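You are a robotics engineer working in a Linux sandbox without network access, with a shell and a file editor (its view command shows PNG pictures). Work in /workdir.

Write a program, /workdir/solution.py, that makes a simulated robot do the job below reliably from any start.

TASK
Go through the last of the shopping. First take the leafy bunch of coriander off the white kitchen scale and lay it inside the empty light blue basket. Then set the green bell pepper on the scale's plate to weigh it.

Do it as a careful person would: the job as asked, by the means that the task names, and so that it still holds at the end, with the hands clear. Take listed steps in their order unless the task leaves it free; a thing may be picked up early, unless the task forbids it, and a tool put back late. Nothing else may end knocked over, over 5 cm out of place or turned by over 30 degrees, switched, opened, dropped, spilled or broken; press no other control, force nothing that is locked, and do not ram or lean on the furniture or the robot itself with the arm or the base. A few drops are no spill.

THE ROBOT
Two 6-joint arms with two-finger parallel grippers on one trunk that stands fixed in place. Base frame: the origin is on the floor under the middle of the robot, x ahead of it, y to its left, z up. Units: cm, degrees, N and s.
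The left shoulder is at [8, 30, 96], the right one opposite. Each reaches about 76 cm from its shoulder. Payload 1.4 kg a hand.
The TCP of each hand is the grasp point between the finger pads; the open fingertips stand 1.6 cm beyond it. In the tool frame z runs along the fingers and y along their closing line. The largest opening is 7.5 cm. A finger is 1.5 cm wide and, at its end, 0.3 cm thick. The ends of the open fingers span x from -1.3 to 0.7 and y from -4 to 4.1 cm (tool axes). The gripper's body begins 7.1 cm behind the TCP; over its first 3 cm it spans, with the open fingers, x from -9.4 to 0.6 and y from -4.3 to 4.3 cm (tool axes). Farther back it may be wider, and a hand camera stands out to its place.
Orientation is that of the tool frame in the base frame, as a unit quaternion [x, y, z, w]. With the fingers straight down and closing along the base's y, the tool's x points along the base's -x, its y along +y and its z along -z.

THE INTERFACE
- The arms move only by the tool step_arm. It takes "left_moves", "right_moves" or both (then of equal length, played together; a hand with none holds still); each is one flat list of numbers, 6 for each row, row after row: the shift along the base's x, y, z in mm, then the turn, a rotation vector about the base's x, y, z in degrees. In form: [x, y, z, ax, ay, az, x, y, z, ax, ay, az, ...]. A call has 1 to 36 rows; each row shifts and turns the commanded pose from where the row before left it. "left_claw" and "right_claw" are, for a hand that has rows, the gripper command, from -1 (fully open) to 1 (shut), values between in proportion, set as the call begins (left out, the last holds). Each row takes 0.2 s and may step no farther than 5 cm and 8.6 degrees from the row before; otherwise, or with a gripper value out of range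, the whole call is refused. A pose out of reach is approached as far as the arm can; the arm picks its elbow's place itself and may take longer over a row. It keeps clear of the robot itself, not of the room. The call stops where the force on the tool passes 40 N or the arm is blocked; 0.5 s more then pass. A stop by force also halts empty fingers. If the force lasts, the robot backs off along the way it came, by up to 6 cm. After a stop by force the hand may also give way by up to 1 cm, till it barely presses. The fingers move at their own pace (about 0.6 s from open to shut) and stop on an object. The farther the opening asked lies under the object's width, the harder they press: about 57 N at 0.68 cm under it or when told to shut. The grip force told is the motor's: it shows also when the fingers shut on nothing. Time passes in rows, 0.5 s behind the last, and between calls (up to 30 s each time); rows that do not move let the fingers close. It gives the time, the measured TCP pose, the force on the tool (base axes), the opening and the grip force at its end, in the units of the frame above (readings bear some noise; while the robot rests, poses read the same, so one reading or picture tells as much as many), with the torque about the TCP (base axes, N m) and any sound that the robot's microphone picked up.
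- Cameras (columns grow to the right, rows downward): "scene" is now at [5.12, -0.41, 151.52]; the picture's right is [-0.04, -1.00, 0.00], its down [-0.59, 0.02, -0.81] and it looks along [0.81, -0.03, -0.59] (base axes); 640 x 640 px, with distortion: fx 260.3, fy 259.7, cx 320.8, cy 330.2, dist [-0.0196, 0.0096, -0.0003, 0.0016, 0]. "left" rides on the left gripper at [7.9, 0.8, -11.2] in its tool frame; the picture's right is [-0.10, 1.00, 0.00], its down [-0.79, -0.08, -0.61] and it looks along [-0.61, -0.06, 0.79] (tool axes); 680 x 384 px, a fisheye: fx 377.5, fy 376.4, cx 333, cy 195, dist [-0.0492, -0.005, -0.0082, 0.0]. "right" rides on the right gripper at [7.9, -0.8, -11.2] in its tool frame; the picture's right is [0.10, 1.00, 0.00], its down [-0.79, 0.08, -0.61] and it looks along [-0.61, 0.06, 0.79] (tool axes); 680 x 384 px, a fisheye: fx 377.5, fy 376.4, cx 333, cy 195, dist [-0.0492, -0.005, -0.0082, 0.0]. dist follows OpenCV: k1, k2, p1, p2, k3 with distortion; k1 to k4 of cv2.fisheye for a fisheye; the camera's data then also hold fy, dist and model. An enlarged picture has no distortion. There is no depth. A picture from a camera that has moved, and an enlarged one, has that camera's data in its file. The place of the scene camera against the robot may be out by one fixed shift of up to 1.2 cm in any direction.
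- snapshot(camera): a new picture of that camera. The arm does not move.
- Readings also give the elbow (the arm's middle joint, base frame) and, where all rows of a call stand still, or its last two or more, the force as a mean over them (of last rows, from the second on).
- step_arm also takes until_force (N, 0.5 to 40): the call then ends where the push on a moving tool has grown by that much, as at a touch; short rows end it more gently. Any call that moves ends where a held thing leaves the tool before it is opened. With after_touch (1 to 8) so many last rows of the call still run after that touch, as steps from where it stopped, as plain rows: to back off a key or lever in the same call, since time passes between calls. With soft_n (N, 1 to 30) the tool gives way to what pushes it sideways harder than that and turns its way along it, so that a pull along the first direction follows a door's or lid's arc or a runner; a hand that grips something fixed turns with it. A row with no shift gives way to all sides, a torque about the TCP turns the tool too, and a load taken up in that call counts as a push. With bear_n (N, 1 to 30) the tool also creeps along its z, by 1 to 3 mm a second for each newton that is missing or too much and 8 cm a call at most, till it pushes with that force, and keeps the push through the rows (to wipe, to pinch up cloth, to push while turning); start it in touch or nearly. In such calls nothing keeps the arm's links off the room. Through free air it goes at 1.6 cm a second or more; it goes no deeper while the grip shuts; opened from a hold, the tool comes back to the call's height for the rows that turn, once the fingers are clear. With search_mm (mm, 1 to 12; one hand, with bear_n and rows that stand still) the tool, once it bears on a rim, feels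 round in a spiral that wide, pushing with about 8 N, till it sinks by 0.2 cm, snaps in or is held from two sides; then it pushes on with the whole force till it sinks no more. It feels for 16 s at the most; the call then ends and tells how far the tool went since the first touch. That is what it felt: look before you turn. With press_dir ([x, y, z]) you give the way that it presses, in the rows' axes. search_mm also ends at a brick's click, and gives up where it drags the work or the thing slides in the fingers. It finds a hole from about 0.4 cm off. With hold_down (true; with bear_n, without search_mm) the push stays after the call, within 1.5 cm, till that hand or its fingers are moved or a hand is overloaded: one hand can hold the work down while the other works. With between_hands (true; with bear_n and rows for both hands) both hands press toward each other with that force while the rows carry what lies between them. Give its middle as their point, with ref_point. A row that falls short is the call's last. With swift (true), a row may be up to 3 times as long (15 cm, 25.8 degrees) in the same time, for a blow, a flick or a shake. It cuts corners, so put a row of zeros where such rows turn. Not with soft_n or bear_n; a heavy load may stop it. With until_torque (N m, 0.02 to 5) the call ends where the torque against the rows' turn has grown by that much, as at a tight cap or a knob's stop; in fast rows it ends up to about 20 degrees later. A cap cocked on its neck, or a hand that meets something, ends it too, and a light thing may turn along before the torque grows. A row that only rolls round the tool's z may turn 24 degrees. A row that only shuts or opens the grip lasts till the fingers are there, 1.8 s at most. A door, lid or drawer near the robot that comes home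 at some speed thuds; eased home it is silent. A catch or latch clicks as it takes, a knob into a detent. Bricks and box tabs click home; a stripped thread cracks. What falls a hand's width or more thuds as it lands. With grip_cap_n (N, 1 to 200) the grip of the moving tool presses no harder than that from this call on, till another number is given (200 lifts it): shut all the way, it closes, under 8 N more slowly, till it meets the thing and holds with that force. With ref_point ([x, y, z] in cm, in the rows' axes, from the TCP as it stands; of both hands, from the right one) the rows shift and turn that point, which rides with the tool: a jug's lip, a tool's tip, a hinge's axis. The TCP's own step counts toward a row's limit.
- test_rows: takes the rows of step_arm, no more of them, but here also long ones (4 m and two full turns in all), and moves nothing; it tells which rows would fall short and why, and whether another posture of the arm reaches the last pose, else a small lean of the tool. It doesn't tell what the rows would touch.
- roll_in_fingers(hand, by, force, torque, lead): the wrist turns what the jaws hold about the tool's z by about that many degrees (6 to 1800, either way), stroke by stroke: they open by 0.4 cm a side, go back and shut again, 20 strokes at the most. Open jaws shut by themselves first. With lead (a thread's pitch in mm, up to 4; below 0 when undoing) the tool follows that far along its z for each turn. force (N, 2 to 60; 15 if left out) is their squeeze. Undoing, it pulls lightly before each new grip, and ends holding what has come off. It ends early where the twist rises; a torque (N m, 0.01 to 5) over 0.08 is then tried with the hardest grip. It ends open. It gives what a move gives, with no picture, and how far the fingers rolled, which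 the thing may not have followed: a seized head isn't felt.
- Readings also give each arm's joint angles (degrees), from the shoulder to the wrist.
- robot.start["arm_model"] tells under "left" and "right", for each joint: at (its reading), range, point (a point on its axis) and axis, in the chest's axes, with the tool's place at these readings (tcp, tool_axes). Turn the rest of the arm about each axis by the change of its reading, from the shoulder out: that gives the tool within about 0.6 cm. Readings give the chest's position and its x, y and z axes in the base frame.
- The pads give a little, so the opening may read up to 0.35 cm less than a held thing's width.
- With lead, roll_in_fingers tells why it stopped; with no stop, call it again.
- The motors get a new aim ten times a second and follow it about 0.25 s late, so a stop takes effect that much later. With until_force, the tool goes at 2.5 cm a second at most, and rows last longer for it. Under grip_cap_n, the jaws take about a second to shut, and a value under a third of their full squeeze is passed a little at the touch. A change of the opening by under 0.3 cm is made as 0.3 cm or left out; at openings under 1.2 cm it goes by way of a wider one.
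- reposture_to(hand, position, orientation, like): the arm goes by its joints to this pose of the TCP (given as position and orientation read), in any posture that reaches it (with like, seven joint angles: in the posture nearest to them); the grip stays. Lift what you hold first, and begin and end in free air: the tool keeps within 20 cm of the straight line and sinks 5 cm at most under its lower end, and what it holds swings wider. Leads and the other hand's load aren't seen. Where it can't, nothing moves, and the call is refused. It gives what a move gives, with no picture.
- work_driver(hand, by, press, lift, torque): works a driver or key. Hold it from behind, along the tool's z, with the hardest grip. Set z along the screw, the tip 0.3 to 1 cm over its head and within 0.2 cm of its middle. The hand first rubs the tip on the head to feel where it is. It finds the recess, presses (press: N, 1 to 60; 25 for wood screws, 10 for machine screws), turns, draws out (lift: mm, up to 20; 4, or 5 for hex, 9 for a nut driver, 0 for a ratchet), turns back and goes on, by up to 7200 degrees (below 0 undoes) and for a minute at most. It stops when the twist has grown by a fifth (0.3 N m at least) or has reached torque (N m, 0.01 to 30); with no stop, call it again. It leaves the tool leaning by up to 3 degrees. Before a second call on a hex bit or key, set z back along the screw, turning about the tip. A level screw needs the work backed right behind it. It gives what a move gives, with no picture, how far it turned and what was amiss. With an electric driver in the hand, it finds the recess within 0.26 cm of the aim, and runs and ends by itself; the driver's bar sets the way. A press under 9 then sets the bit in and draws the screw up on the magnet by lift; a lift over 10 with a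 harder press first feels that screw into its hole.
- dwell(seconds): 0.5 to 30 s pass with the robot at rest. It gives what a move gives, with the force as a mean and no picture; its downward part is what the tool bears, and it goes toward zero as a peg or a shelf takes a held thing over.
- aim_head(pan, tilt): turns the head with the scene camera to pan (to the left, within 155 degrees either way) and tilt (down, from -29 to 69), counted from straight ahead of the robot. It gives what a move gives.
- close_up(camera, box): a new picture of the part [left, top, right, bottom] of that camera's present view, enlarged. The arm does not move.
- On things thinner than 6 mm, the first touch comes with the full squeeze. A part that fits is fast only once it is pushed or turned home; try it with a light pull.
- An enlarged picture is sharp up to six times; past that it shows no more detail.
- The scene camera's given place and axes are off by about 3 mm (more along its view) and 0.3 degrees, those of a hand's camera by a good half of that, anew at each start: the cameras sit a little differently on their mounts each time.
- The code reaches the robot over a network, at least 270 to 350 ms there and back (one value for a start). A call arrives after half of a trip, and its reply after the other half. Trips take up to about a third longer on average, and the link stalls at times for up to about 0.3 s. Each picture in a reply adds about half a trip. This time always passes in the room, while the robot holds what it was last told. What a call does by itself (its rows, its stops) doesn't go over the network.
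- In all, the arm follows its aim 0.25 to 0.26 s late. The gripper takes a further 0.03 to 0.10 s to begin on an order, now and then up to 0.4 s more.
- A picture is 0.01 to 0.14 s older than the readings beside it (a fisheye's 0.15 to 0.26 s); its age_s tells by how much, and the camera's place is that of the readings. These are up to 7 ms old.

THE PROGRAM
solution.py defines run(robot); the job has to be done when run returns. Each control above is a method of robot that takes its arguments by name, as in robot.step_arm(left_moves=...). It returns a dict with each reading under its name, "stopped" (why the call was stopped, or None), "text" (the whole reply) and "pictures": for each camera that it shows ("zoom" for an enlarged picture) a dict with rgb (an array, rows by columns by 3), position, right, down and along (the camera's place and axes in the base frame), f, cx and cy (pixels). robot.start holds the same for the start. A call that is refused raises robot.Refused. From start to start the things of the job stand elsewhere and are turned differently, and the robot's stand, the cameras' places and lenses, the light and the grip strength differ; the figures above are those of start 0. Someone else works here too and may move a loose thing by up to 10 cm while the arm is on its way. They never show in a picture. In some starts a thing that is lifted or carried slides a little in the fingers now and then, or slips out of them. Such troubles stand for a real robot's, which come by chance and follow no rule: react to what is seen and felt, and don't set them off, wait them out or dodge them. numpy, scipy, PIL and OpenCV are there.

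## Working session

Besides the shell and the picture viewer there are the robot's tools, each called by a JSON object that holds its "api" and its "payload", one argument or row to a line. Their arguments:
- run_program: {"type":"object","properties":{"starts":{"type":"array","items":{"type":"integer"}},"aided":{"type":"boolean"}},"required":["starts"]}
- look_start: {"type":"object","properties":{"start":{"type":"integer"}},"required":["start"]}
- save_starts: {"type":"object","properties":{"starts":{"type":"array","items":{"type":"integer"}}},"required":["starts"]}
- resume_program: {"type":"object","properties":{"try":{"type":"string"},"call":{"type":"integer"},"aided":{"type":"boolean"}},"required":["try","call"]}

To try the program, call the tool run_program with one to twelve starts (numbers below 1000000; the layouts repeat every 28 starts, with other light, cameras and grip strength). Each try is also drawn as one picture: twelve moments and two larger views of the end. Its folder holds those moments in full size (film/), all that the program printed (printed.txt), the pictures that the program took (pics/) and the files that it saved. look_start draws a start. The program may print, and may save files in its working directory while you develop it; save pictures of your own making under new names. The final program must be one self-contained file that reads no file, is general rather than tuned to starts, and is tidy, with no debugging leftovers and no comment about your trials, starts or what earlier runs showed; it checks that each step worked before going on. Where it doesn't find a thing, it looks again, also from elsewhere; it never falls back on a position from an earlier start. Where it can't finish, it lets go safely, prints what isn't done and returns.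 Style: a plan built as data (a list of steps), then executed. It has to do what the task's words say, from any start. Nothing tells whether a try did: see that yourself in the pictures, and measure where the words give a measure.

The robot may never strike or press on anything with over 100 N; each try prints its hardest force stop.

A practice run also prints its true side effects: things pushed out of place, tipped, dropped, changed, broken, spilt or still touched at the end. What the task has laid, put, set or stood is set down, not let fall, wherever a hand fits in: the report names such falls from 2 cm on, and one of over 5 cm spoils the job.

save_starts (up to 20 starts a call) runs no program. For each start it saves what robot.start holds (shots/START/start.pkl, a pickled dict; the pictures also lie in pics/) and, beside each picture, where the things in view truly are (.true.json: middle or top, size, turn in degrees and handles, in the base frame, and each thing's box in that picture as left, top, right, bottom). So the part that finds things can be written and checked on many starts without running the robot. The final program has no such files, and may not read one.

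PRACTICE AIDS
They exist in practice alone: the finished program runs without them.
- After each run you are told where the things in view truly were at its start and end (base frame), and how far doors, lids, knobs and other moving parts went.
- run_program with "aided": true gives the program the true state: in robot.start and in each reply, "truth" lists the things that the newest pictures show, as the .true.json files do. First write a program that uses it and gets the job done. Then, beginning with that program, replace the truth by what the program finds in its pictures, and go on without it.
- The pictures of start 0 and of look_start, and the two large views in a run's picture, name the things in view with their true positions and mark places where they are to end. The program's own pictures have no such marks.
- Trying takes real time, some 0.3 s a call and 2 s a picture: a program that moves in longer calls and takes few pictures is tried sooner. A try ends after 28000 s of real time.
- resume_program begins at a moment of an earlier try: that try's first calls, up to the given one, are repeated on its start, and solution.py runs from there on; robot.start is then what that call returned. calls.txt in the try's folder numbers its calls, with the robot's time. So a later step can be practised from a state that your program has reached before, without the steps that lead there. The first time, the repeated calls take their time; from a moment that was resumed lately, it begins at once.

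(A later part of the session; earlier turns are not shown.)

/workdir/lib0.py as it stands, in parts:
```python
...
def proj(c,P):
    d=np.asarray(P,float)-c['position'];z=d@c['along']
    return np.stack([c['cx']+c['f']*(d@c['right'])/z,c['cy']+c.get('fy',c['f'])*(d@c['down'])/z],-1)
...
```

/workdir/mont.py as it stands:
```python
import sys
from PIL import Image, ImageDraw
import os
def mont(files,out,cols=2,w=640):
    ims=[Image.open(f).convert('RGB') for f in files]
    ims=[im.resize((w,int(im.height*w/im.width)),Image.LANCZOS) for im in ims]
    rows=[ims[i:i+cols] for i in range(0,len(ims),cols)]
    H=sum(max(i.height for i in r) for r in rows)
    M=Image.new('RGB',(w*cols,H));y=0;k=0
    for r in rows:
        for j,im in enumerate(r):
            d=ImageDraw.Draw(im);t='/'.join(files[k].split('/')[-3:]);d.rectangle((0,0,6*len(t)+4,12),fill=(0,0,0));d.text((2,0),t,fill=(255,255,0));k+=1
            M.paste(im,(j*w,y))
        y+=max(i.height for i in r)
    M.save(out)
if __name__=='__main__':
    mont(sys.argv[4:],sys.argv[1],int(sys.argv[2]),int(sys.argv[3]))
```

{"api": "run_program", "payload": {
  "starts": [0,1,2,3,4,5,6,7,26,27],
  "aided": true
}}

```text
start 0: the program ran to its end; ended at 19 s after 10 calls; force stops 0; side effects: none; picture: runs/005_start0/film.png
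truly, at the start (base frame, cm): coriander bunch middle [55.0, -1.6, 89.5], turned -90.0 degrees; green pepper middle [62.7, 29.2, 88.6], turned 37.0 degrees; kitchen scale pan top [54.8, -4.1, 87.8], turned -90.0 degrees; kitchen scale tare button middle [44.4, -9.6, 87.9], slid to -0.0 (shut 0.0, open 0.2); right basket handle middle [55.9, -30.2, 98.6], turned to -0.0 degrees (shut 0.0, open 100.0); top left unit drawer middle [58.8, 43.5, 73.5], slid to 0.0 (shut 0.0, open 47.5); blue basket middle [56.1, -40.6, 92.5], turned 91.0 degrees; kitchen scale middle [53.0, -4.1, 86.9], turned -90.0 degrees; left basket handle middle [56.3, -51.0, 98.6], turned to -0.0 degrees (shut 0.0, open 100.0); second left unit drawer middle [58.8, 43.5, 60.1], slid to 0.0 (shut 0.0, open 47.5); measuring jug middle [53.0, 72.0, 93.2], turned 110.0 degrees; right middle cupboard door middle [38.9, -46.3, 48.5], turned to 0.0 degrees (shut 0.0, open 108.0); green bean middle [72.7, -41.7, 94.5], turned -103.0 degrees
truly, at the end (base frame, cm): coriander bunch middle [55.0, -1.6, 89.5], turned -90.0 degrees; blue basket top [56.1, -40.6, 86.4], turned 91.0 degrees; green pepper middle [62.7, 29.2, 88.6], turned 37.0 degrees; kitchen scale pan top [54.8, -4.1, 87.8], turned -90.0 degrees; left basket handle middle [56.3, -51.0, 98.6], turned to -0.0 degrees (shut 0.0, open 100.0); measuring jug middle [53.0, 72.0, 93.2], turned 110.0 degrees; blue basket middle [56.1, -40.6, 92.5], turned 91.0 degrees; right basket handle middle [55.9, -30.2, 98.6], turned to -0.0 degrees (shut 0.0, open 100.0)
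truly, parts that move: kitchen scale tare button slides from 0 (shut) to 2 (open) mm: -0 at the start, -0 to -0 on the way, -0 at the end; right basket handle turns from 0 (shut) to 100 (open) degrees: -0 at the start, -0 to -0 on the way, -0 at the end; top left unit drawer slides from 0 (shut) to 475 (open) mm: 0 at the start, 0 to 0 on the way, 0 at the end; left basket handle turns from 0 (shut) to 100 (open) degrees: -0 at the start, -0 to -0 on the way, -0 at the end; second left unit drawer slides from 0 (shut) to 475 (open) mm: 0 at the start, 0 to 0 on the way, 0 at the end; right middle cupboard door turns from 0 (shut) to 108 (open) degrees: 0 at the start, 0 to 0 on the way, 0 at the end
None [ 22.2   52.85 114.26] [ 22.18  53.11 114.28]
None [ 22.04 -53.07 113.92] [ 22.18 -53.11 114.28]

start 1: the program ran to its end; ended at 19 s after 10 calls; force stops 0; side effects: none; picture: runs/005_start1/film.png
truly, at the start (base frame, cm): coriander bunch middle [60.0, 2.0, 89.5], turned -90.0 degrees; green pepper middle [76.6, 17.4, 88.6], turned -87.0 degrees; kitchen scale pan top [59.8, -0.5, 87.8], turned -90.0 degrees; right basket handle middle [59.3, -29.1, 98.6], turned to -0.0 degrees (shut 0.0, open 100.0); blue basket middle [59.3, -39.5, 92.5], turned 90.0 degrees; kitchen scale tare button middle [49.4, -6.0, 87.9], slid to -0.0 (shut 0.0, open 0.2); top left unit drawer middle [63.8, 43.5, 73.5], slid to 0.0 (shut 0.0, open 47.5); kitchen scale middle [58.0, -0.5, 86.9], turned -90.0 degrees; left basket handle middle [59.3, -49.9, 98.6], turned to -0.0 degrees (shut 0.0, open 100.0); second left unit drawer middle [63.8, 43.5, 60.1], slid to 0.0 (shut 0.0, open 47.5)
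truly, at the end (base frame, cm): coriander bunch middle [60.0, 2.0, 89.5], turned -90.0 degrees; blue basket top [59.3, -39.5, 86.4], turned 90.0 degrees; green pepper middle [76.6, 17.4, 88.6], turned -87.0 degrees; kitchen scale pan top [59.8, -0.5, 87.8], turned -90.0 degrees; left basket handle middle [59.3, -49.9, 98.6], turned to -0.0 degrees (shut 0.0, open 100.0); blue basket middle [59.3, -39.5, 92.5], turned 90.0 degrees
truly, parts that move: right basket handle turns from 0 (shut) to 100 (open) degrees: -0 at the start, -0 to -0 on the way, -0 at the end; kitchen scale tare button slides from 0 (shut) to 2 (open) mm: -0 at the start, -0 to -0 on the way, -0 at the end; top left unit drawer slides from 0 (shut) to 475 (open) mm: 0 at the start, 0 to 0 on the way, 0 at the end; left basket handle turns from 0 (shut) to 100 (open) degrees: -0 at the start, -0 to -0 on the way, -0 at the end; second left unit drawer slides from 0 (shut) to 475 (open) mm: 0 at the start, 0 to 0 on the way, 0 at the end
None [ 22.24  53.09 114.23] [ 22.18  53.11 114.28]
None [ 22.35 -52.96 114.25] [ 22.18 -53.11 114.28]

start 2: the program crashed; ended at 18 s after 9 calls; force stops 0; side effects: none; picture: runs/005_start2/film.png
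truly, at the start (base frame, cm): coriander bunch middle [60.0, 20.6, 89.5], turned -90.0 degrees; green pepper middle [62.8, 44.7, 88.6], turned -54.0 degrees; kitchen scale pan top [59.8, 18.1, 87.8], turned -90.0 degrees; kitchen scale tare button middle [49.4, 12.6, 87.9], slid to -0.0 (shut 0.0, open 0.2); kitchen scale middle [58.0, 18.1, 86.9], turned -90.0 degrees; blue basket middle [60.7, -13.2, 92.5], turned 111.0 degrees; left basket handle middle [64.5, -22.9, 98.6], turned to -0.0 degrees (shut 0.0, open 100.0); top left unit drawer middle [63.8, 38.5, 73.5], slid to 0.0 (shut 0.0, open 47.5); right basket handle middle [56.9, -3.5, 98.6], turned to -0.0 degrees (shut 0.0, open 100.0); second left unit drawer middle [63.8, 38.5, 60.1], slid to 0.0 (shut 0.0, open 47.5); measuring jug middle [58.0, 67.0, 93.2], turned 110.0 degrees; green bean middle [77.7, -46.7, 94.5], turned -103.0 degrees; green bean middle [78.2, -47.7, 93.3], turned -99.0 degrees; left middle cupboard door middle [43.9, -11.7, 48.5], turned to 0.0 degrees (shut 0.0, open 108.0); green bean middle [82.3, -42.9, 93.7], turned -132.0 degrees; green bean middle [82.7, -41.4, 93.4], turned -138.0 degrees
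truly, at the end (base frame, cm): coriander bunch middle [60.0, 20.6, 89.5], turned -90.0 degrees; green pepper middle [62.8, 44.7, 88.6], turned -54.0 degrees; kitchen scale pan top [59.8, 18.1, 87.8], turned -90.0 degrees; measuring jug middle [58.0, 67.0, 93.2], turned 110.0 degrees
truly, parts that move: kitchen scale tare button slides from 0 (shut) to 2 (open) mm: -0 at the start, -0 to -0 on the way, -0 at the end; left basket handle turns from 0 (shut) to 100 (open) degrees: -0 at the start, -0 to -0 on the way, -0 at the end; top left unit drawer slides from 0 (shut) to 475 (open) mm: 0 at the start, 0 to 0 on the way, 0 at the end; right basket handle turns from 0 (shut) to 100 (open) degrees: -0 at the start, -0 to -0 on the way, -0 at the end; second left unit drawer slides from 0 (shut) to 475 (open) mm: 0 at the start, 0 to 0 on the way, 0 at the end; left middle cupboard door turns from 0 (shut) to 108 (open) degrees: 0 at the start, 0 to 0 on the way, 0 at the end
None [ 22.15  53.12 114.28] [ 22.18  53.11 114.28]
None [ 22.11 -53.18 114.24] [ 22.18 -53.11 114.28]
Traceback (most recent call last):
  File "solution.py", line 17, in run
    t=T[n];P=np.array(t.get('centre',t.get('top')),float);P[2]=max(P[2],92.5) if 'basket' in n else P[2]
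      ~^^^
KeyError: 'blue basket'

start 3: the program ran to its end; ended at 19 s after 10 calls; force stops 0; side effects: none; picture: runs/005_start3/film.png
truly, at the start (base frame, cm): coriander bunch middle [50.0, -10.4, 89.5], turned -90.0 degrees; green pepper middle [43.6, 12.8, 88.6], turned 135.0 degrees; kitchen scale pan top [49.8, -12.9, 87.8], turned -90.0 degrees; kitchen scale tare button middle [39.4, -18.4, 87.9], slid to -0.0 (shut 0.0, open 0.2); kitchen scale middle [48.0, -12.9, 86.9], turned -90.0 degrees; top left unit drawer middle [53.8, 38.5, 73.5], slid to 0.0 (shut 0.0, open 47.5); left basket handle middle [34.8, -50.2, 98.6], turned to -0.0 degrees (shut 0.0, open 100.0); blue basket middle [45.0, -52.1, 92.5], turned -11.0 degrees; right basket handle middle [55.2, -54.0, 98.6], turned to -0.0 degrees (shut 0.0, open 100.0); second left unit drawer middle [53.8, 38.5, 60.1], slid to 0.0 (shut 0.0, open 47.5); green bean middle [67.7, -46.7, 94.5], turned -103.0 degrees; green bean middle [73.2, -39.7, 93.3], turned -158.0 degrees; green bean middle [72.3, -42.9, 93.7], turned -132.0 degrees; green bean middle [69.7, -50.2, 93.9], turned -37.0 degrees; green bean middle [73.1, -42.9, 93.9], turned -137.0 degrees; green bean middle [72.0, -45.5, 94.3], turned -146.0 degrees
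truly, at the end (base frame, cm): coriander bunch middle [50.0, -10.4, 89.5], turned -90.0 degrees; green pepper middle [43.6, 12.8, 88.6], turned 135.0 degrees; kitchen scale pan top [49.8, -12.9, 87.8], turned -90.0 degrees; left basket handle middle [34.8, -50.2, 98.6], turned to -0.0 degrees (shut 0.0, open 100.0); blue basket middle [45.0, -52.1, 92.5], turned -11.0 degrees; measuring jug middle [48.0, 67.0, 93.2], turned 110.0 degrees; right basket handle middle [55.2, -54.0, 98.6], turned to -0.0 degrees (shut 0.0, open 100.0)
truly, parts that move: kitchen scale tare button slides from 0 (shut) to 2 (open) mm: -0 at the start, -0 to -0 on the way, -0 at the end; top left unit drawer slides from 0 (shut) to 475 (open) mm: 0 at the start, 0 to 0 on the way, 0 at the end; left basket handle turns from 0 (shut) to 100 (open) degrees: -0 at the start, -0 to -0 on the way, -0 at the end; right basket handle turns from 0 (shut) to 100 (open) degrees: -0 at the start, -0 to -0 on the way, -0 at the end; second left unit drawer slides from 0 (shut) to 475 (open) mm: 0 at the start, 0 to 0 on the way, 0 at the end
None [ 22.28  52.99 114.21] [ 22.18  53.11 114.28]
None [ 22.27 -53.18 114.21] [ 22.18 -53.11 114.28]

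start 4: the program ran to its end; ended at 18 s after 10 calls; force stops 0; side effects: none; picture: runs/005_start4/film.png
truly, at the start (base frame, cm): coriander bunch middle [55.0, -7.1, 89.5], turned -90.0 degrees; green pepper middle [58.4, 16.9, 88.6], turned 33.0 degrees; kitchen scale pan top [54.8, -9.6, 87.8], turned -90.0 degrees; kitchen scale tare button middle [44.4, -15.1, 87.9], slid to -0.0 (shut 0.0, open 0.2); blue basket middle [51.1, -41.8, 92.5], turned 68.0 degrees; top left unit drawer middle [58.8, 33.5, 73.5], slid to 0.0 (shut 0.0, open 47.5); right basket handle middle [55.0, -32.2, 98.6], turned to -0.0 degrees (shut 0.0, open 100.0); left basket handle middle [47.2, -51.4, 98.6], turned to -0.0 degrees (shut 0.0, open 100.0); kitchen scale middle [53.0, -9.6, 86.9], turned -90.0 degrees; second left unit drawer middle [58.8, 33.5, 60.1], slid to 0.0 (shut 0.0, open 47.5); measuring jug middle [53.0, 62.0, 93.2], turned 110.0 degrees; left middle cupboard door middle [38.9, -16.7, 48.5], turned to 0.0 degrees (shut 0.0, open 108.0); freezer box lid middle [76.7, 54.0, 92.7], turned to -0.0 degrees (shut 0.0, open 105.0); freezer box middle [77.0, 54.0, 88.1], turned -87.0 degrees
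truly, at the end (base frame, cm): coriander bunch middle [55.0, -7.1, 89.5], turned -90.0 degrees; green pepper middle [58.4, 16.9, 88.6], turned 33.0 degrees; kitchen scale pan top [54.8, -9.6, 87.8], turned -90.0 degrees; left basket handle middle [47.2, -51.4, 98.6], turned to -0.0 degrees (shut 0.0, open 100.0); blue basket middle [51.1, -41.8, 92.5], turned 68.0 degrees; measuring jug middle [53.0, 62.0, 93.2], turned 110.0 degrees; right basket handle middle [55.0, -32.2, 98.6], turned to -0.0 degrees (shut 0.0, open 100.0)
truly, parts that move: kitchen scale tare button slides from 0 (shut) to 2 (open) mm: -0 at the start, -0 to -0 on the way, -0 at the end; top left unit drawer slides from 0 (shut) to 475 (open) mm: 0 at the start, 0 to 0 on the way, 0 at the end; right basket handle turns from 0 (shut) to 100 (open) degrees: -0 at the start, -0 to -0 on the way, -0 at the end; left basket handle turns from 0 (shut) to 100 (open) degrees: -0 at the start, -0 to -0 on the way, -0 at the end; second left unit drawer slides from 0 (shut) to 475 (open) mm: 0 at the start, 0 to 0 on the way, 0 at the end; left middle cupboard door turns from 0 (shut) to 108 (open) degrees: 0 at the start, 0 to 0 on the way, 0 at the end; freezer box lid turns from 0 (shut) to 105 (open) degrees: -0 at the start, -0 to -0 on the way, -0 at the end
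None [ 22.26  52.95 114.23] [ 22.18  53.11 114.28]
None [ 22.2  -53.06 114.15] [ 22.18 -53.11 114.28]

start 5: the program crashed; ended at 18 s after 9 calls; force stops 0; side effects: none; picture: runs/005_start5/film.png
truly, at the start (base frame, cm): coriander bunch middle [56.1, 0.5, 89.5], turned -90.0 degrees; green pepper middle [77.6, 16.8, 88.6], turned -157.0 degrees; kitchen scale pan top [55.9, -2.0, 87.8], turned -90.0 degrees; blue basket middle [55.6, -27.3, 92.5], turned -96.0 degrees; kitchen scale tare button middle [45.5, -7.5, 87.9], slid to -0.0 (shut 0.0, open 0.2); right basket handle middle [54.6, -37.6, 98.6], turned to -0.0 degrees (shut 0.0, open 100.0); top left unit drawer middle [63.8, 33.5, 73.5], slid to 0.0 (shut 0.0, open 47.5); left basket handle middle [56.6, -17.0, 98.6], turned to -0.0 degrees (shut 0.0, open 100.0); kitchen scale middle [54.1, -2.0, 86.9], turned -90.0 degrees; measuring jug middle [58.0, 62.0, 93.2], turned 110.0 degrees; second left unit drawer middle [63.8, 33.5, 60.1], slid to 0.0 (shut 0.0, open 47.5); left middle cupboard door middle [43.9, -16.7, 48.5], turned to 0.0 degrees (shut 0.0, open 108.0)
truly, at the end (base frame, cm): coriander bunch middle [56.1, 0.5, 89.5], turned -90.0 degrees; blue basket top [55.6, -27.3, 86.4], turned -96.0 degrees; green pepper middle [77.6, 16.8, 88.6], turned -157.0 degrees; kitchen scale pan top [55.9, -2.0, 87.8], turned -90.0 degrees; right basket handle middle [54.6, -37.6, 98.6], turned to -0.0 degrees (shut 0.0, open 100.0); measuring jug middle [58.0, 62.0, 93.2], turned 110.0 degrees
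truly, parts that move: kitchen scale tare button slides from 0 (shut) to 2 (open) mm: -0 at the start, -0 to -0 on the way, -0 at the end; right basket handle turns from 0 (shut) to 100 (open) degrees: -0 at the start, -0 to -0 on the way, -0 at the end; top left unit drawer slides from 0 (shut) to 475 (open) mm: 0 at the start, 0 to 0 on the way, 0 at the end; left basket handle turns from 0 (shut) to 100 (open) degrees: -0 at the start, -0 to -0 on the way, -0 at the end; second left unit drawer slides from 0 (shut) to 475 (open) mm: 0 at the start, 0 to 0 on the way, 0 at the end; left middle cupboard door turns from 0 (shut) to 108 (open) degrees: 0 at the start, 0 to 0 on the way, 0 at the end
None [ 22.16  53.1  114.21] [ 22.18  53.11 114.28]
None [ 22.1  -53.1  113.76] [ 22.18 -53.11 114.28]
Traceback (most recent call last):
  File "solution.py", line 17, in run
    t=T[n];P=np.array(t.get('centre',t.get('top')),float);P[2]=max(P[2],92.5) if 'basket' in n else P[2]
      ~^^^
KeyError: 'blue basket'

start 6: the program ran to its end; ended at 18 s after 10 calls; force stops 0; side effects: none; picture: runs/005_start6/film.png
truly, at the start (base frame, cm): coriander bunch middle [55.0, 9.4, 89.5], turned -90.0 degrees; blue basket top [48.8, -24.4, 86.4], turned -13.0 degrees; green pepper middle [53.2, 36.6, 88.6], turned 24.0 degrees; kitchen scale pan top [54.8, 6.9, 87.8], turned -90.0 degrees; blue basket middle [48.8, -24.4, 92.5], turned -13.0 degrees; left basket handle middle [38.7, -22.0, 98.6], turned to -0.0 degrees (shut 0.0, open 100.0); top left unit drawer middle [58.8, 38.5, 73.5], slid to 0.0 (shut 0.0, open 47.5); kitchen scale middle [53.0, 6.9, 86.9], turned -90.0 degrees; right basket handle middle [58.9, -26.8, 98.6], turned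 to -0.0 degrees (shut 0.0, open 100.0); kitchen scale tare button middle [44.4, 1.4, 87.9], slid to -0.0 (shut 0.0, open 0.2); green bean middle [72.7, -44.7, 93.5], turned -107.0 degrees; second left unit drawer middle [58.8, 38.5, 60.1], slid to 0.0 (shut 0.0, open 47.5); green bean middle [72.7, -46.7, 94.5], turned -103.0 degrees; green bean middle [73.2, -47.7, 93.3], turned -99.0 degrees; green bean middle [74.7, -50.2, 93.9], turned -37.0 degrees; measuring jug middle [53.0, 67.0, 93.2], turned 110.0 degrees
truly, at the end (base frame, cm): coriander bunch middle [55.0, 9.4, 89.5], turned -90.0 degrees; blue basket top [48.8, -24.4, 86.4], turned -13.0 degrees; green pepper middle [53.2, 36.6, 88.6], turned 24.0 degrees; kitchen scale pan top [54.8, 6.9, 87.8], turned -90.0 degrees; left basket handle middle [38.7, -22.0, 98.6], turned to -0.0 degrees (shut 0.0, open 100.0); measuring jug middle [53.0, 67.0, 93.2], turned 110.0 degrees; blue basket middle [48.8, -24.4, 92.5], turned -13.0 degrees
truly, parts that move: left basket handle turns from 0 (shut) to 100 (open) degrees: -0 at the start, -0 to -0 on the way, -0 at the end; top left unit drawer slides from 0 (shut) to 475 (open) mm: 0 at the start, 0 to 0 on the way, 0 at the end; right basket handle turns from 0 (shut) to 100 (open) degrees: -0 at the start, -0 to -0 on the way, -0 at the end; kitchen scale tare button slides from 0 (shut) to 2 (open) mm: -0 at the start, -0 to -0 on the way, -0 at the end; second left unit drawer slides from 0 (shut) to 475 (open) mm: 0 at the start, 0 to 0 on the way, 0 at the end
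None [ 22.12  53.19 114.15] [ 22.18  53.11 114.28]
None [ 22.14 -53.13 114.3 ] [ 22.18 -53.11 114.28]

start 7: the program ran to its end; ended at 18 s after 10 calls; force stops 0; side effects: none; picture: runs/005_start7/film.png
truly, at the start (base frame, cm): coriander bunch middle [44.1, 5.5, 89.5], turned -90.0 degrees; blue basket top [44.5, -28.6, 86.4], turned -172.0 degrees; green pepper middle [61.3, 18.8, 88.6], turned -18.0 degrees; kitchen scale pan top [43.9, 3.0, 87.8], turned -90.0 degrees; blue basket middle [44.5, -28.6, 92.5], turned -172.0 degrees; green bean middle [67.7, -44.7, 93.5], turned -107.0 degrees; green bean middle [68.2, -47.7, 93.3], turned -99.0 degrees; green bean middle [67.7, -46.7, 94.5], turned -103.0 degrees; left basket handle middle [54.8, -27.2, 98.6], turned to -0.0 degrees (shut 0.0, open 100.0); right basket handle middle [34.2, -30.0, 98.6], turned to -0.0 degrees (shut 0.0, open 100.0); top left unit drawer middle [53.8, 38.5, 73.5], slid to 0.0 (shut 0.0, open 47.5); green bean middle [69.7, -50.2, 93.9], turned -37.0 degrees; green bean middle [72.0, -42.4, 91.9], turned -132.0 degrees; green bean middle [70.6, -51.8, 93.8], turned -115.0 degrees; green bean middle [72.0, -45.5, 94.3], turned -146.0 degrees; green bean middle [72.6, -45.5, 94.9], turned -38.0 degrees
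truly, at the end (base frame, cm): coriander bunch middle [44.1, 5.5, 89.5], turned -90.0 degrees; blue basket top [44.5, -28.6, 86.4], turned -172.0 degrees; green pepper middle [61.3, 18.8, 88.6], turned -18.0 degrees; kitchen scale pan top [43.9, 3.0, 87.8], turned -90.0 degrees; right basket handle middle [34.2, -30.0, 98.6], turned to -0.0 degrees (shut 0.0, open 100.0); measuring jug middle [48.0, 67.0, 93.2], turned 110.0 degrees; blue basket middle [44.5, -28.6, 92.5], turned -172.0 degrees
truly, parts that move: left basket handle turns from 0 (shut) to 100 (open) degrees: -0 at the start, -0 to -0 on the way, -0 at the end; right basket handle turns from 0 (shut) to 100 (open) degrees: -0 at the start, -0 to -0 on the way, -0 at the end; top left unit drawer slides from 0 (shut) to 475 (open) mm: 0 at the start, 0 to 0 on the way, 0 at the end
None [ 22.29  53.02 114.18] [ 22.18  53.11 114.28]
None [ 22.23 -53.07 114.41] [ 22.18 -53.11 114.28]

start 26: the program ran to its end; ended at 19 s after 10 calls; force stops 0; side effects: none; picture: runs/005_start26/film.png
truly, at the start (base frame, cm): coriander bunch middle [48.7, 5.5, 89.5], turned -90.0 degrees; blue basket top [45.9, -31.0, 86.4], turned -86.0 degrees; green pepper middle [53.5, 25.2, 88.6], turned 105.0 degrees; kitchen scale pan top [48.5, 3.0, 87.8], turned -90.0 degrees; blue basket middle [45.9, -31.0, 92.5], turned -86.0 degrees; left basket handle middle [45.1, -20.7, 98.6], turned to -0.0 degrees (shut 0.0, open 100.0); right basket handle middle [46.6, -41.4, 98.6], turned to -0.0 degrees (shut 0.0, open 100.0); top left unit drawer middle [58.8, 38.5, 73.5], slid to 0.0 (shut 0.0, open 47.5); kitchen scale tare button middle [38.1, -2.5, 87.9], slid to -0.0 (shut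 0.0, open 0.2); kitchen scale middle [46.7, 3.0, 86.9], turned -90.0 degrees; second left unit drawer middle [58.8, 38.5, 60.1], slid to 0.0 (shut 0.0, open 47.5); green bean middle [77.0, -42.4, 91.9], turned -132.0 degrees; measuring jug middle [53.0, 67.0, 93.2], turned 110.0 degrees; green bean middle [77.3, -42.9, 93.7], turned -132.0 degrees; green bean middle [77.7, -41.4, 93.4], turned -138.0 degrees; green bean middle [78.2, -39.7, 93.3], turned -158.0 degrees
truly, at the end (base frame, cm): coriander bunch middle [48.7, 5.5, 89.5], turned -90.0 degrees; blue basket top [45.9, -31.0, 86.4], turned -86.0 degrees; green pepper middle [53.5, 25.2, 88.6], turned 105.0 degrees; kitchen scale pan top [48.5, 3.0, 87.8], turned -90.0 degrees; right basket handle middle [46.6, -41.4, 98.6], turned to -0.0 degrees (shut 0.0, open 100.0); blue basket middle [45.9, -31.0, 92.5], turned -86.0 degrees; measuring jug middle [53.0, 67.0, 93.2], turned 110.0 degrees; left basket handle middle [45.1, -20.7, 98.6], turned to -0.0 degrees (shut 0.0, open 100.0)
truly, parts that move: left basket handle turns from 0 (shut) to 100 (open) degrees: -0 at the start, -0 to -0 on the way, -0 at the end; right basket handle turns from 0 (shut) to 100 (open) degrees: -0 at the start, -0 to -0 on the way, -0 at the end; top left unit drawer slides from 0 (shut) to 475 (open) mm: 0 at the start, 0 to 0 on the way, 0 at the end; kitchen scale tare button slides from 0 (shut) to 2 (open) mm: -0 at the start, -0 to -0 on the way, -0 at the end; second left unit drawer slides from 0 (shut) to 475 (open) mm: 0 at the start, 0 to 0 on the way, 0 at the end
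None [ 22.27  53.07 114.16] [ 22.18  53.11 114.28]
None [ 22.09 -53.16 114.22] [ 22.18 -53.11 114.28]

start 27: the program ran to its end; ended at 18 s after 10 calls; force stops 0; side effects: none; picture: runs/005_start27/film.png
truly, at the start (base frame, cm): coriander bunch middle [50.0, 10.4, 89.5], turned -90.0 degrees; green pepper middle [65.2, 22.5, 88.6], turned 114.0 degrees; kitchen scale pan top [49.8, 7.9, 87.8], turned -90.0 degrees; blue basket middle [44.0, -28.0, 92.5], turned 89.0 degrees; left basket handle middle [43.7, -38.4, 98.6], turned to -0.0 degrees (shut 0.0, open 100.0); right basket handle middle [44.3, -17.6, 98.6], turned to -0.0 degrees (shut 0.0, open 100.0); top left unit drawer middle [53.8, 38.5, 73.5], slid to 0.0 (shut 0.0, open 47.5); kitchen scale middle [48.0, 7.9, 86.9], turned -90.0 degrees; kitchen scale tare button middle [39.4, 2.4, 87.9], slid to -0.0 (shut 0.0, open 0.2); second left unit drawer middle [53.8, 38.5, 60.1], slid to 0.0 (shut 0.0, open 47.5); green bean middle [73.2, -39.7, 93.3], turned -158.0 degrees; green bean middle [72.0, -45.5, 94.3], turned -146.0 degrees; green bean middle [72.1, -46.4, 93.9], turned -149.0 degrees; green bean middle [75.2, -41.9, 93.9], turned -168.0 degrees; measuring jug middle [48.0, 67.0, 93.2], turned 110.0 degrees; green bean middle [72.9, -50.6, 93.4], turned -145.0 degrees
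truly, at the end (base frame, cm): coriander bunch middle [50.0, 10.4, 89.5], turned -90.0 degrees; blue basket top [44.0, -28.0, 86.4], turned 89.0 degrees; green pepper middle [65.2, 22.5, 88.6], turned 114.0 degrees; kitchen scale pan top [49.8, 7.9, 87.8], turned -90.0 degrees; left basket handle middle [43.7, -38.4, 98.6], turned to -0.0 degrees (shut 0.0, open 100.0); measuring jug middle [48.0, 67.0, 93.2], turned 110.0 degrees; blue basket middle [44.0, -28.0, 92.5], turned 89.0 degrees; right basket handle middle [44.3, -17.6, 98.6], turned to -0.0 degrees (shut 0.0, open 100.0)
truly, parts that move: left basket handle turns from 0 (shut) to 100 (open) degrees: -0 at the start, -0 to -0 on the way, -0 at the end; right basket handle turns from 0 (shut) to 100 (open) degrees: -0 at the start, -0 to -0 on the way, -0 at the end; top left unit drawer slides from 0 (shut) to 475 (open) mm: 0 at the start, 0 to 0 on the way, 0 at the end; kitchen scale tare button slides from 0 (shut) to 2 (open) mm: -0 at the start, -0 to -0 on the way, -0 at the end; second left unit drawer slides from 0 (shut) to 475 (open) mm: 0 at the start, 0 to 0 on the way, 0 at the end
None [ 22.29  53.13 114.24] [ 22.18  53.11 114.28]
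None [ 22.05 -53.17 114.  ] [ 22.18 -53.11 114.28]
```

```bash
cd /workdir; python3 mont.py view/a.png 3 640 runs/005_start2/pics/*9_scene.png runs/005_start3/pics/*9_scene.png runs/005_start5/pics/*9_scene.png runs/005_start7/pics/*zoom.png 2>&1 | tail -1; ls runs/005_start2/pics runs/005_start7/pics
```

```text
runs/005_start2/pics:
000_left.json
000_left.png
000_right.json
000_right.png
000_scene.json
000_scene.png
009_scene.json
009_scene.png
010_zoom.json
010_zoom.png
011_zoom.json
011_zoom.png

runs/005_start7/pics:
000_left.json
000_left.png
000_right.json
000_right.png
000_scene.json
000_scene.png
009_scene.json
009_scene.png
010_zoom.json
010_zoom.png
011_zoom.json
011_zoom.png
012_zoom.json
012_zoom.png
```

View /workdir/view/a.png

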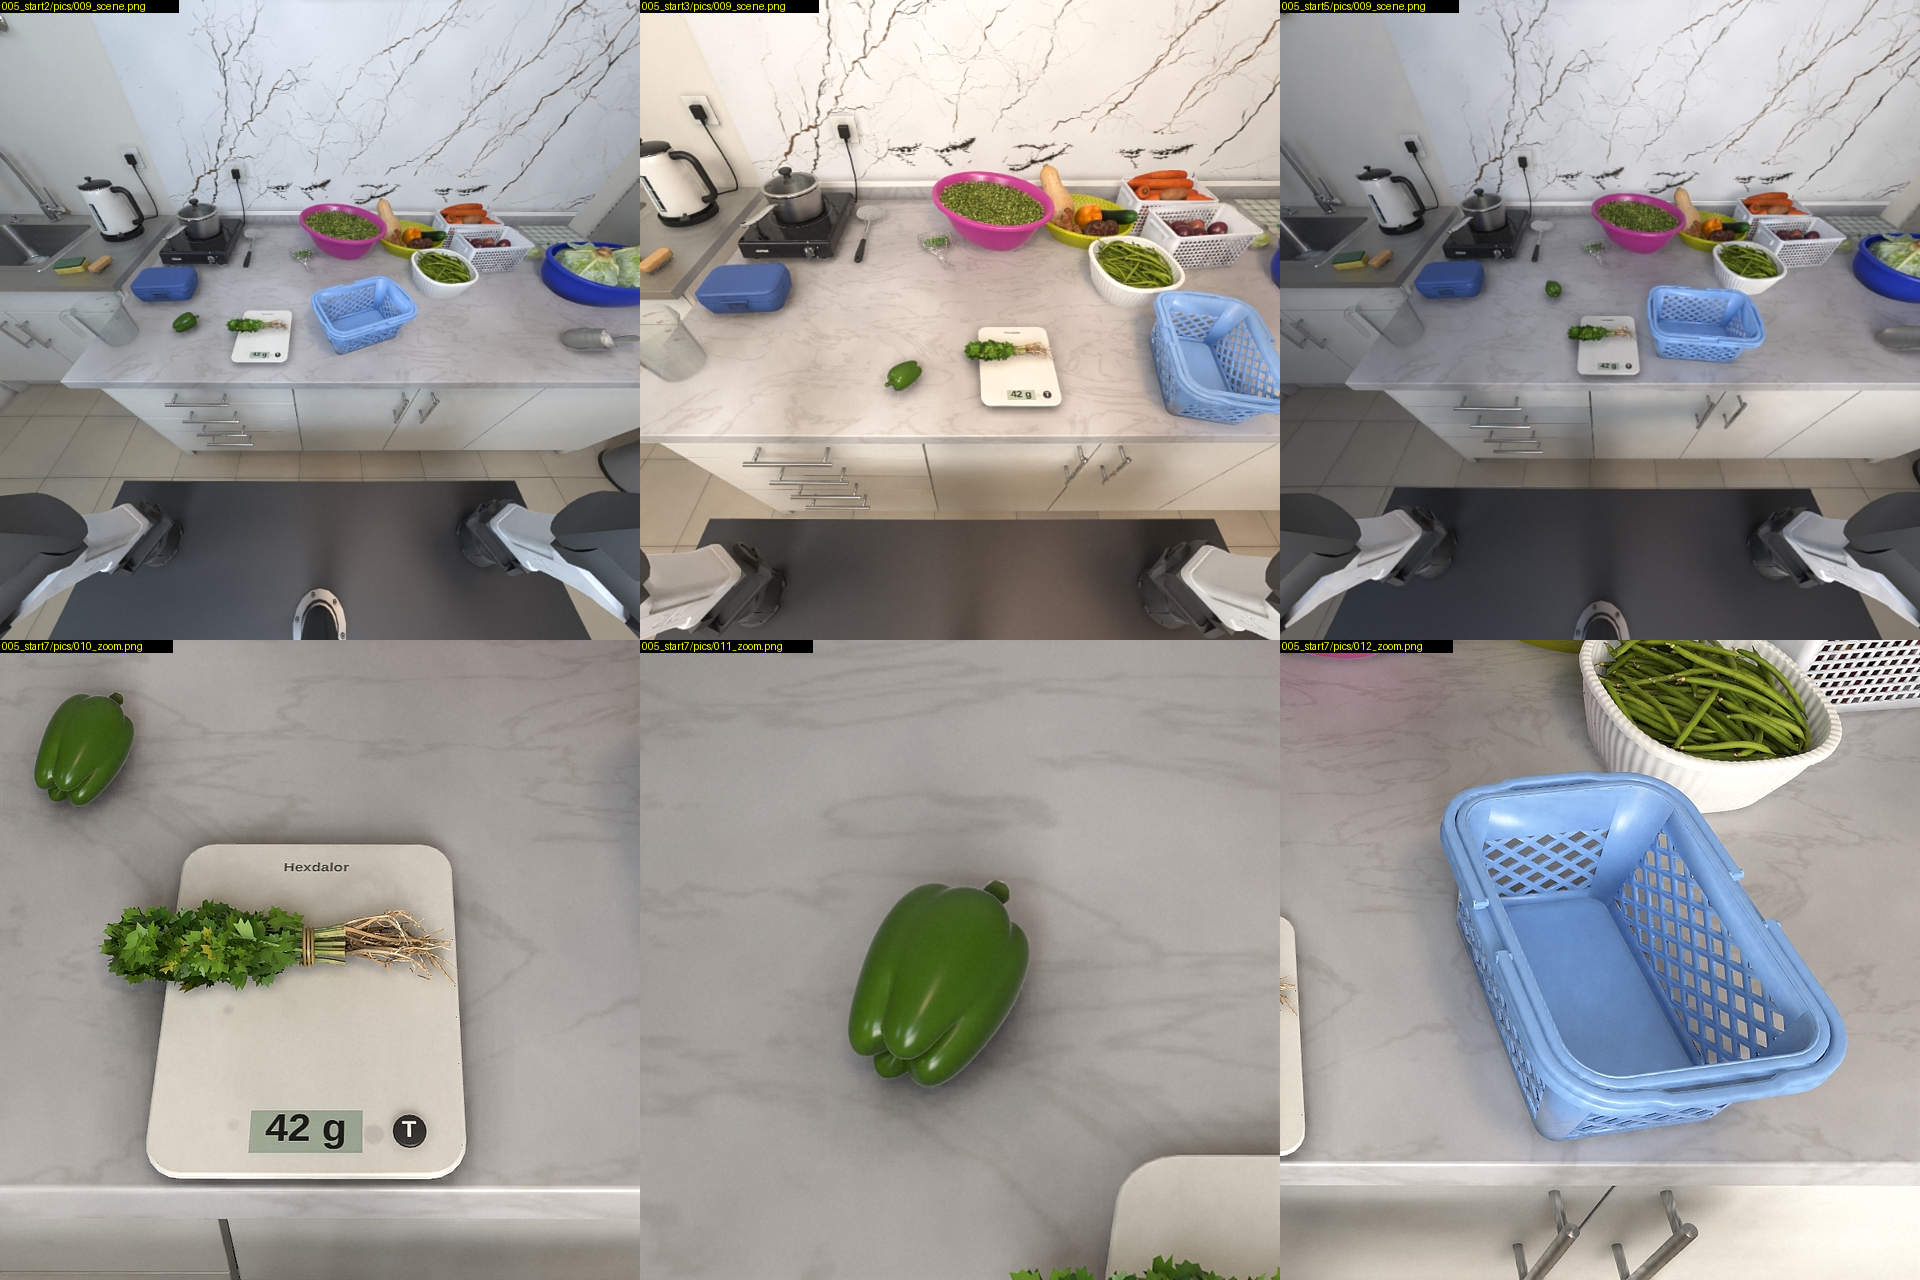

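```bash
cd /workdir; ls -l --time-style=full-iso runs/005_start*/film.png | awk '{print $7,$9}' | sort; cat > rect.py <<'E'
from lib0 import *
import cv2
def top(c,cen,yaw,z,half,ppc):
    n=int(2*half*ppc);g=(np.arange(n)-n/2)/ppc;U,V=np.meshgrid(g,-g);a=np.radians(yaw)
    P=np.stack([cen[0]+U*np.cos(a)-V*np.sin(a),cen[1]+U*np.sin(a)+V*np.cos(a),U*0+z],-1)
    uv=proj(c,P).astype(np.float32);im=cv2.remap(c['rgb'],uv[...,0],uv[...,1],cv2.INTER_LINEAR)[...,::-1].copy()
    for i in range(-half,half+1):
        for j in range(-half,half+1):
            cv2.circle(im,(int(n/2+i*ppc),int(n/2+j*ppc)),2 if i%5==0 and j%5==0 else 0,(0,0,255),-1)
    return im
if __name__=='__main__':
    A=pickle.load(open('runs/005_start7/log.pkl','rb'));B=pickle.load(open('runs/005_start27/log.pkl','rb'))
    def cen(t): return t.get('centre',t.get('top'))
    r1=[top(L['blue basket'],cen(L['truth']['blue basket']),L['truth']['blue basket']['yaw'],z,16,20) for L,z in[(A,98.8),(A,86.4),(B,98.8)]]
    T=A['truth']
    r2=[top(A['kitchen scale pan'],cen(T['kitchen scale pan']),-90,z,16,20) for z in(87.8,89.4)]+[top(A['green pepper'],cen(T['green pepper']),T['green pepper']['yaw'],88.6,8,40)]
    cv2.imwrite('view/a.png',np.vstack([np.hstack(r1),np.hstack(r2)]))
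E
python3 rect.py
```

```text
00:00:00.000000000 runs/005_start0/film.png
00:00:00.000000000 runs/005_start1/film.png
00:00:00.000000000 runs/005_start2/film.png
00:00:00.000000000 runs/005_start26/film.png
00:00:00.000000000 runs/005_start27/film.png
00:00:00.000000000 runs/005_start3/film.png
00:00:00.000000000 runs/005_start4/film.png
00:00:00.000000000 runs/005_start5/film.png
00:00:00.000000000 runs/005_start6/film.png
00:00:00.000000000 runs/005_start7/film.png
```

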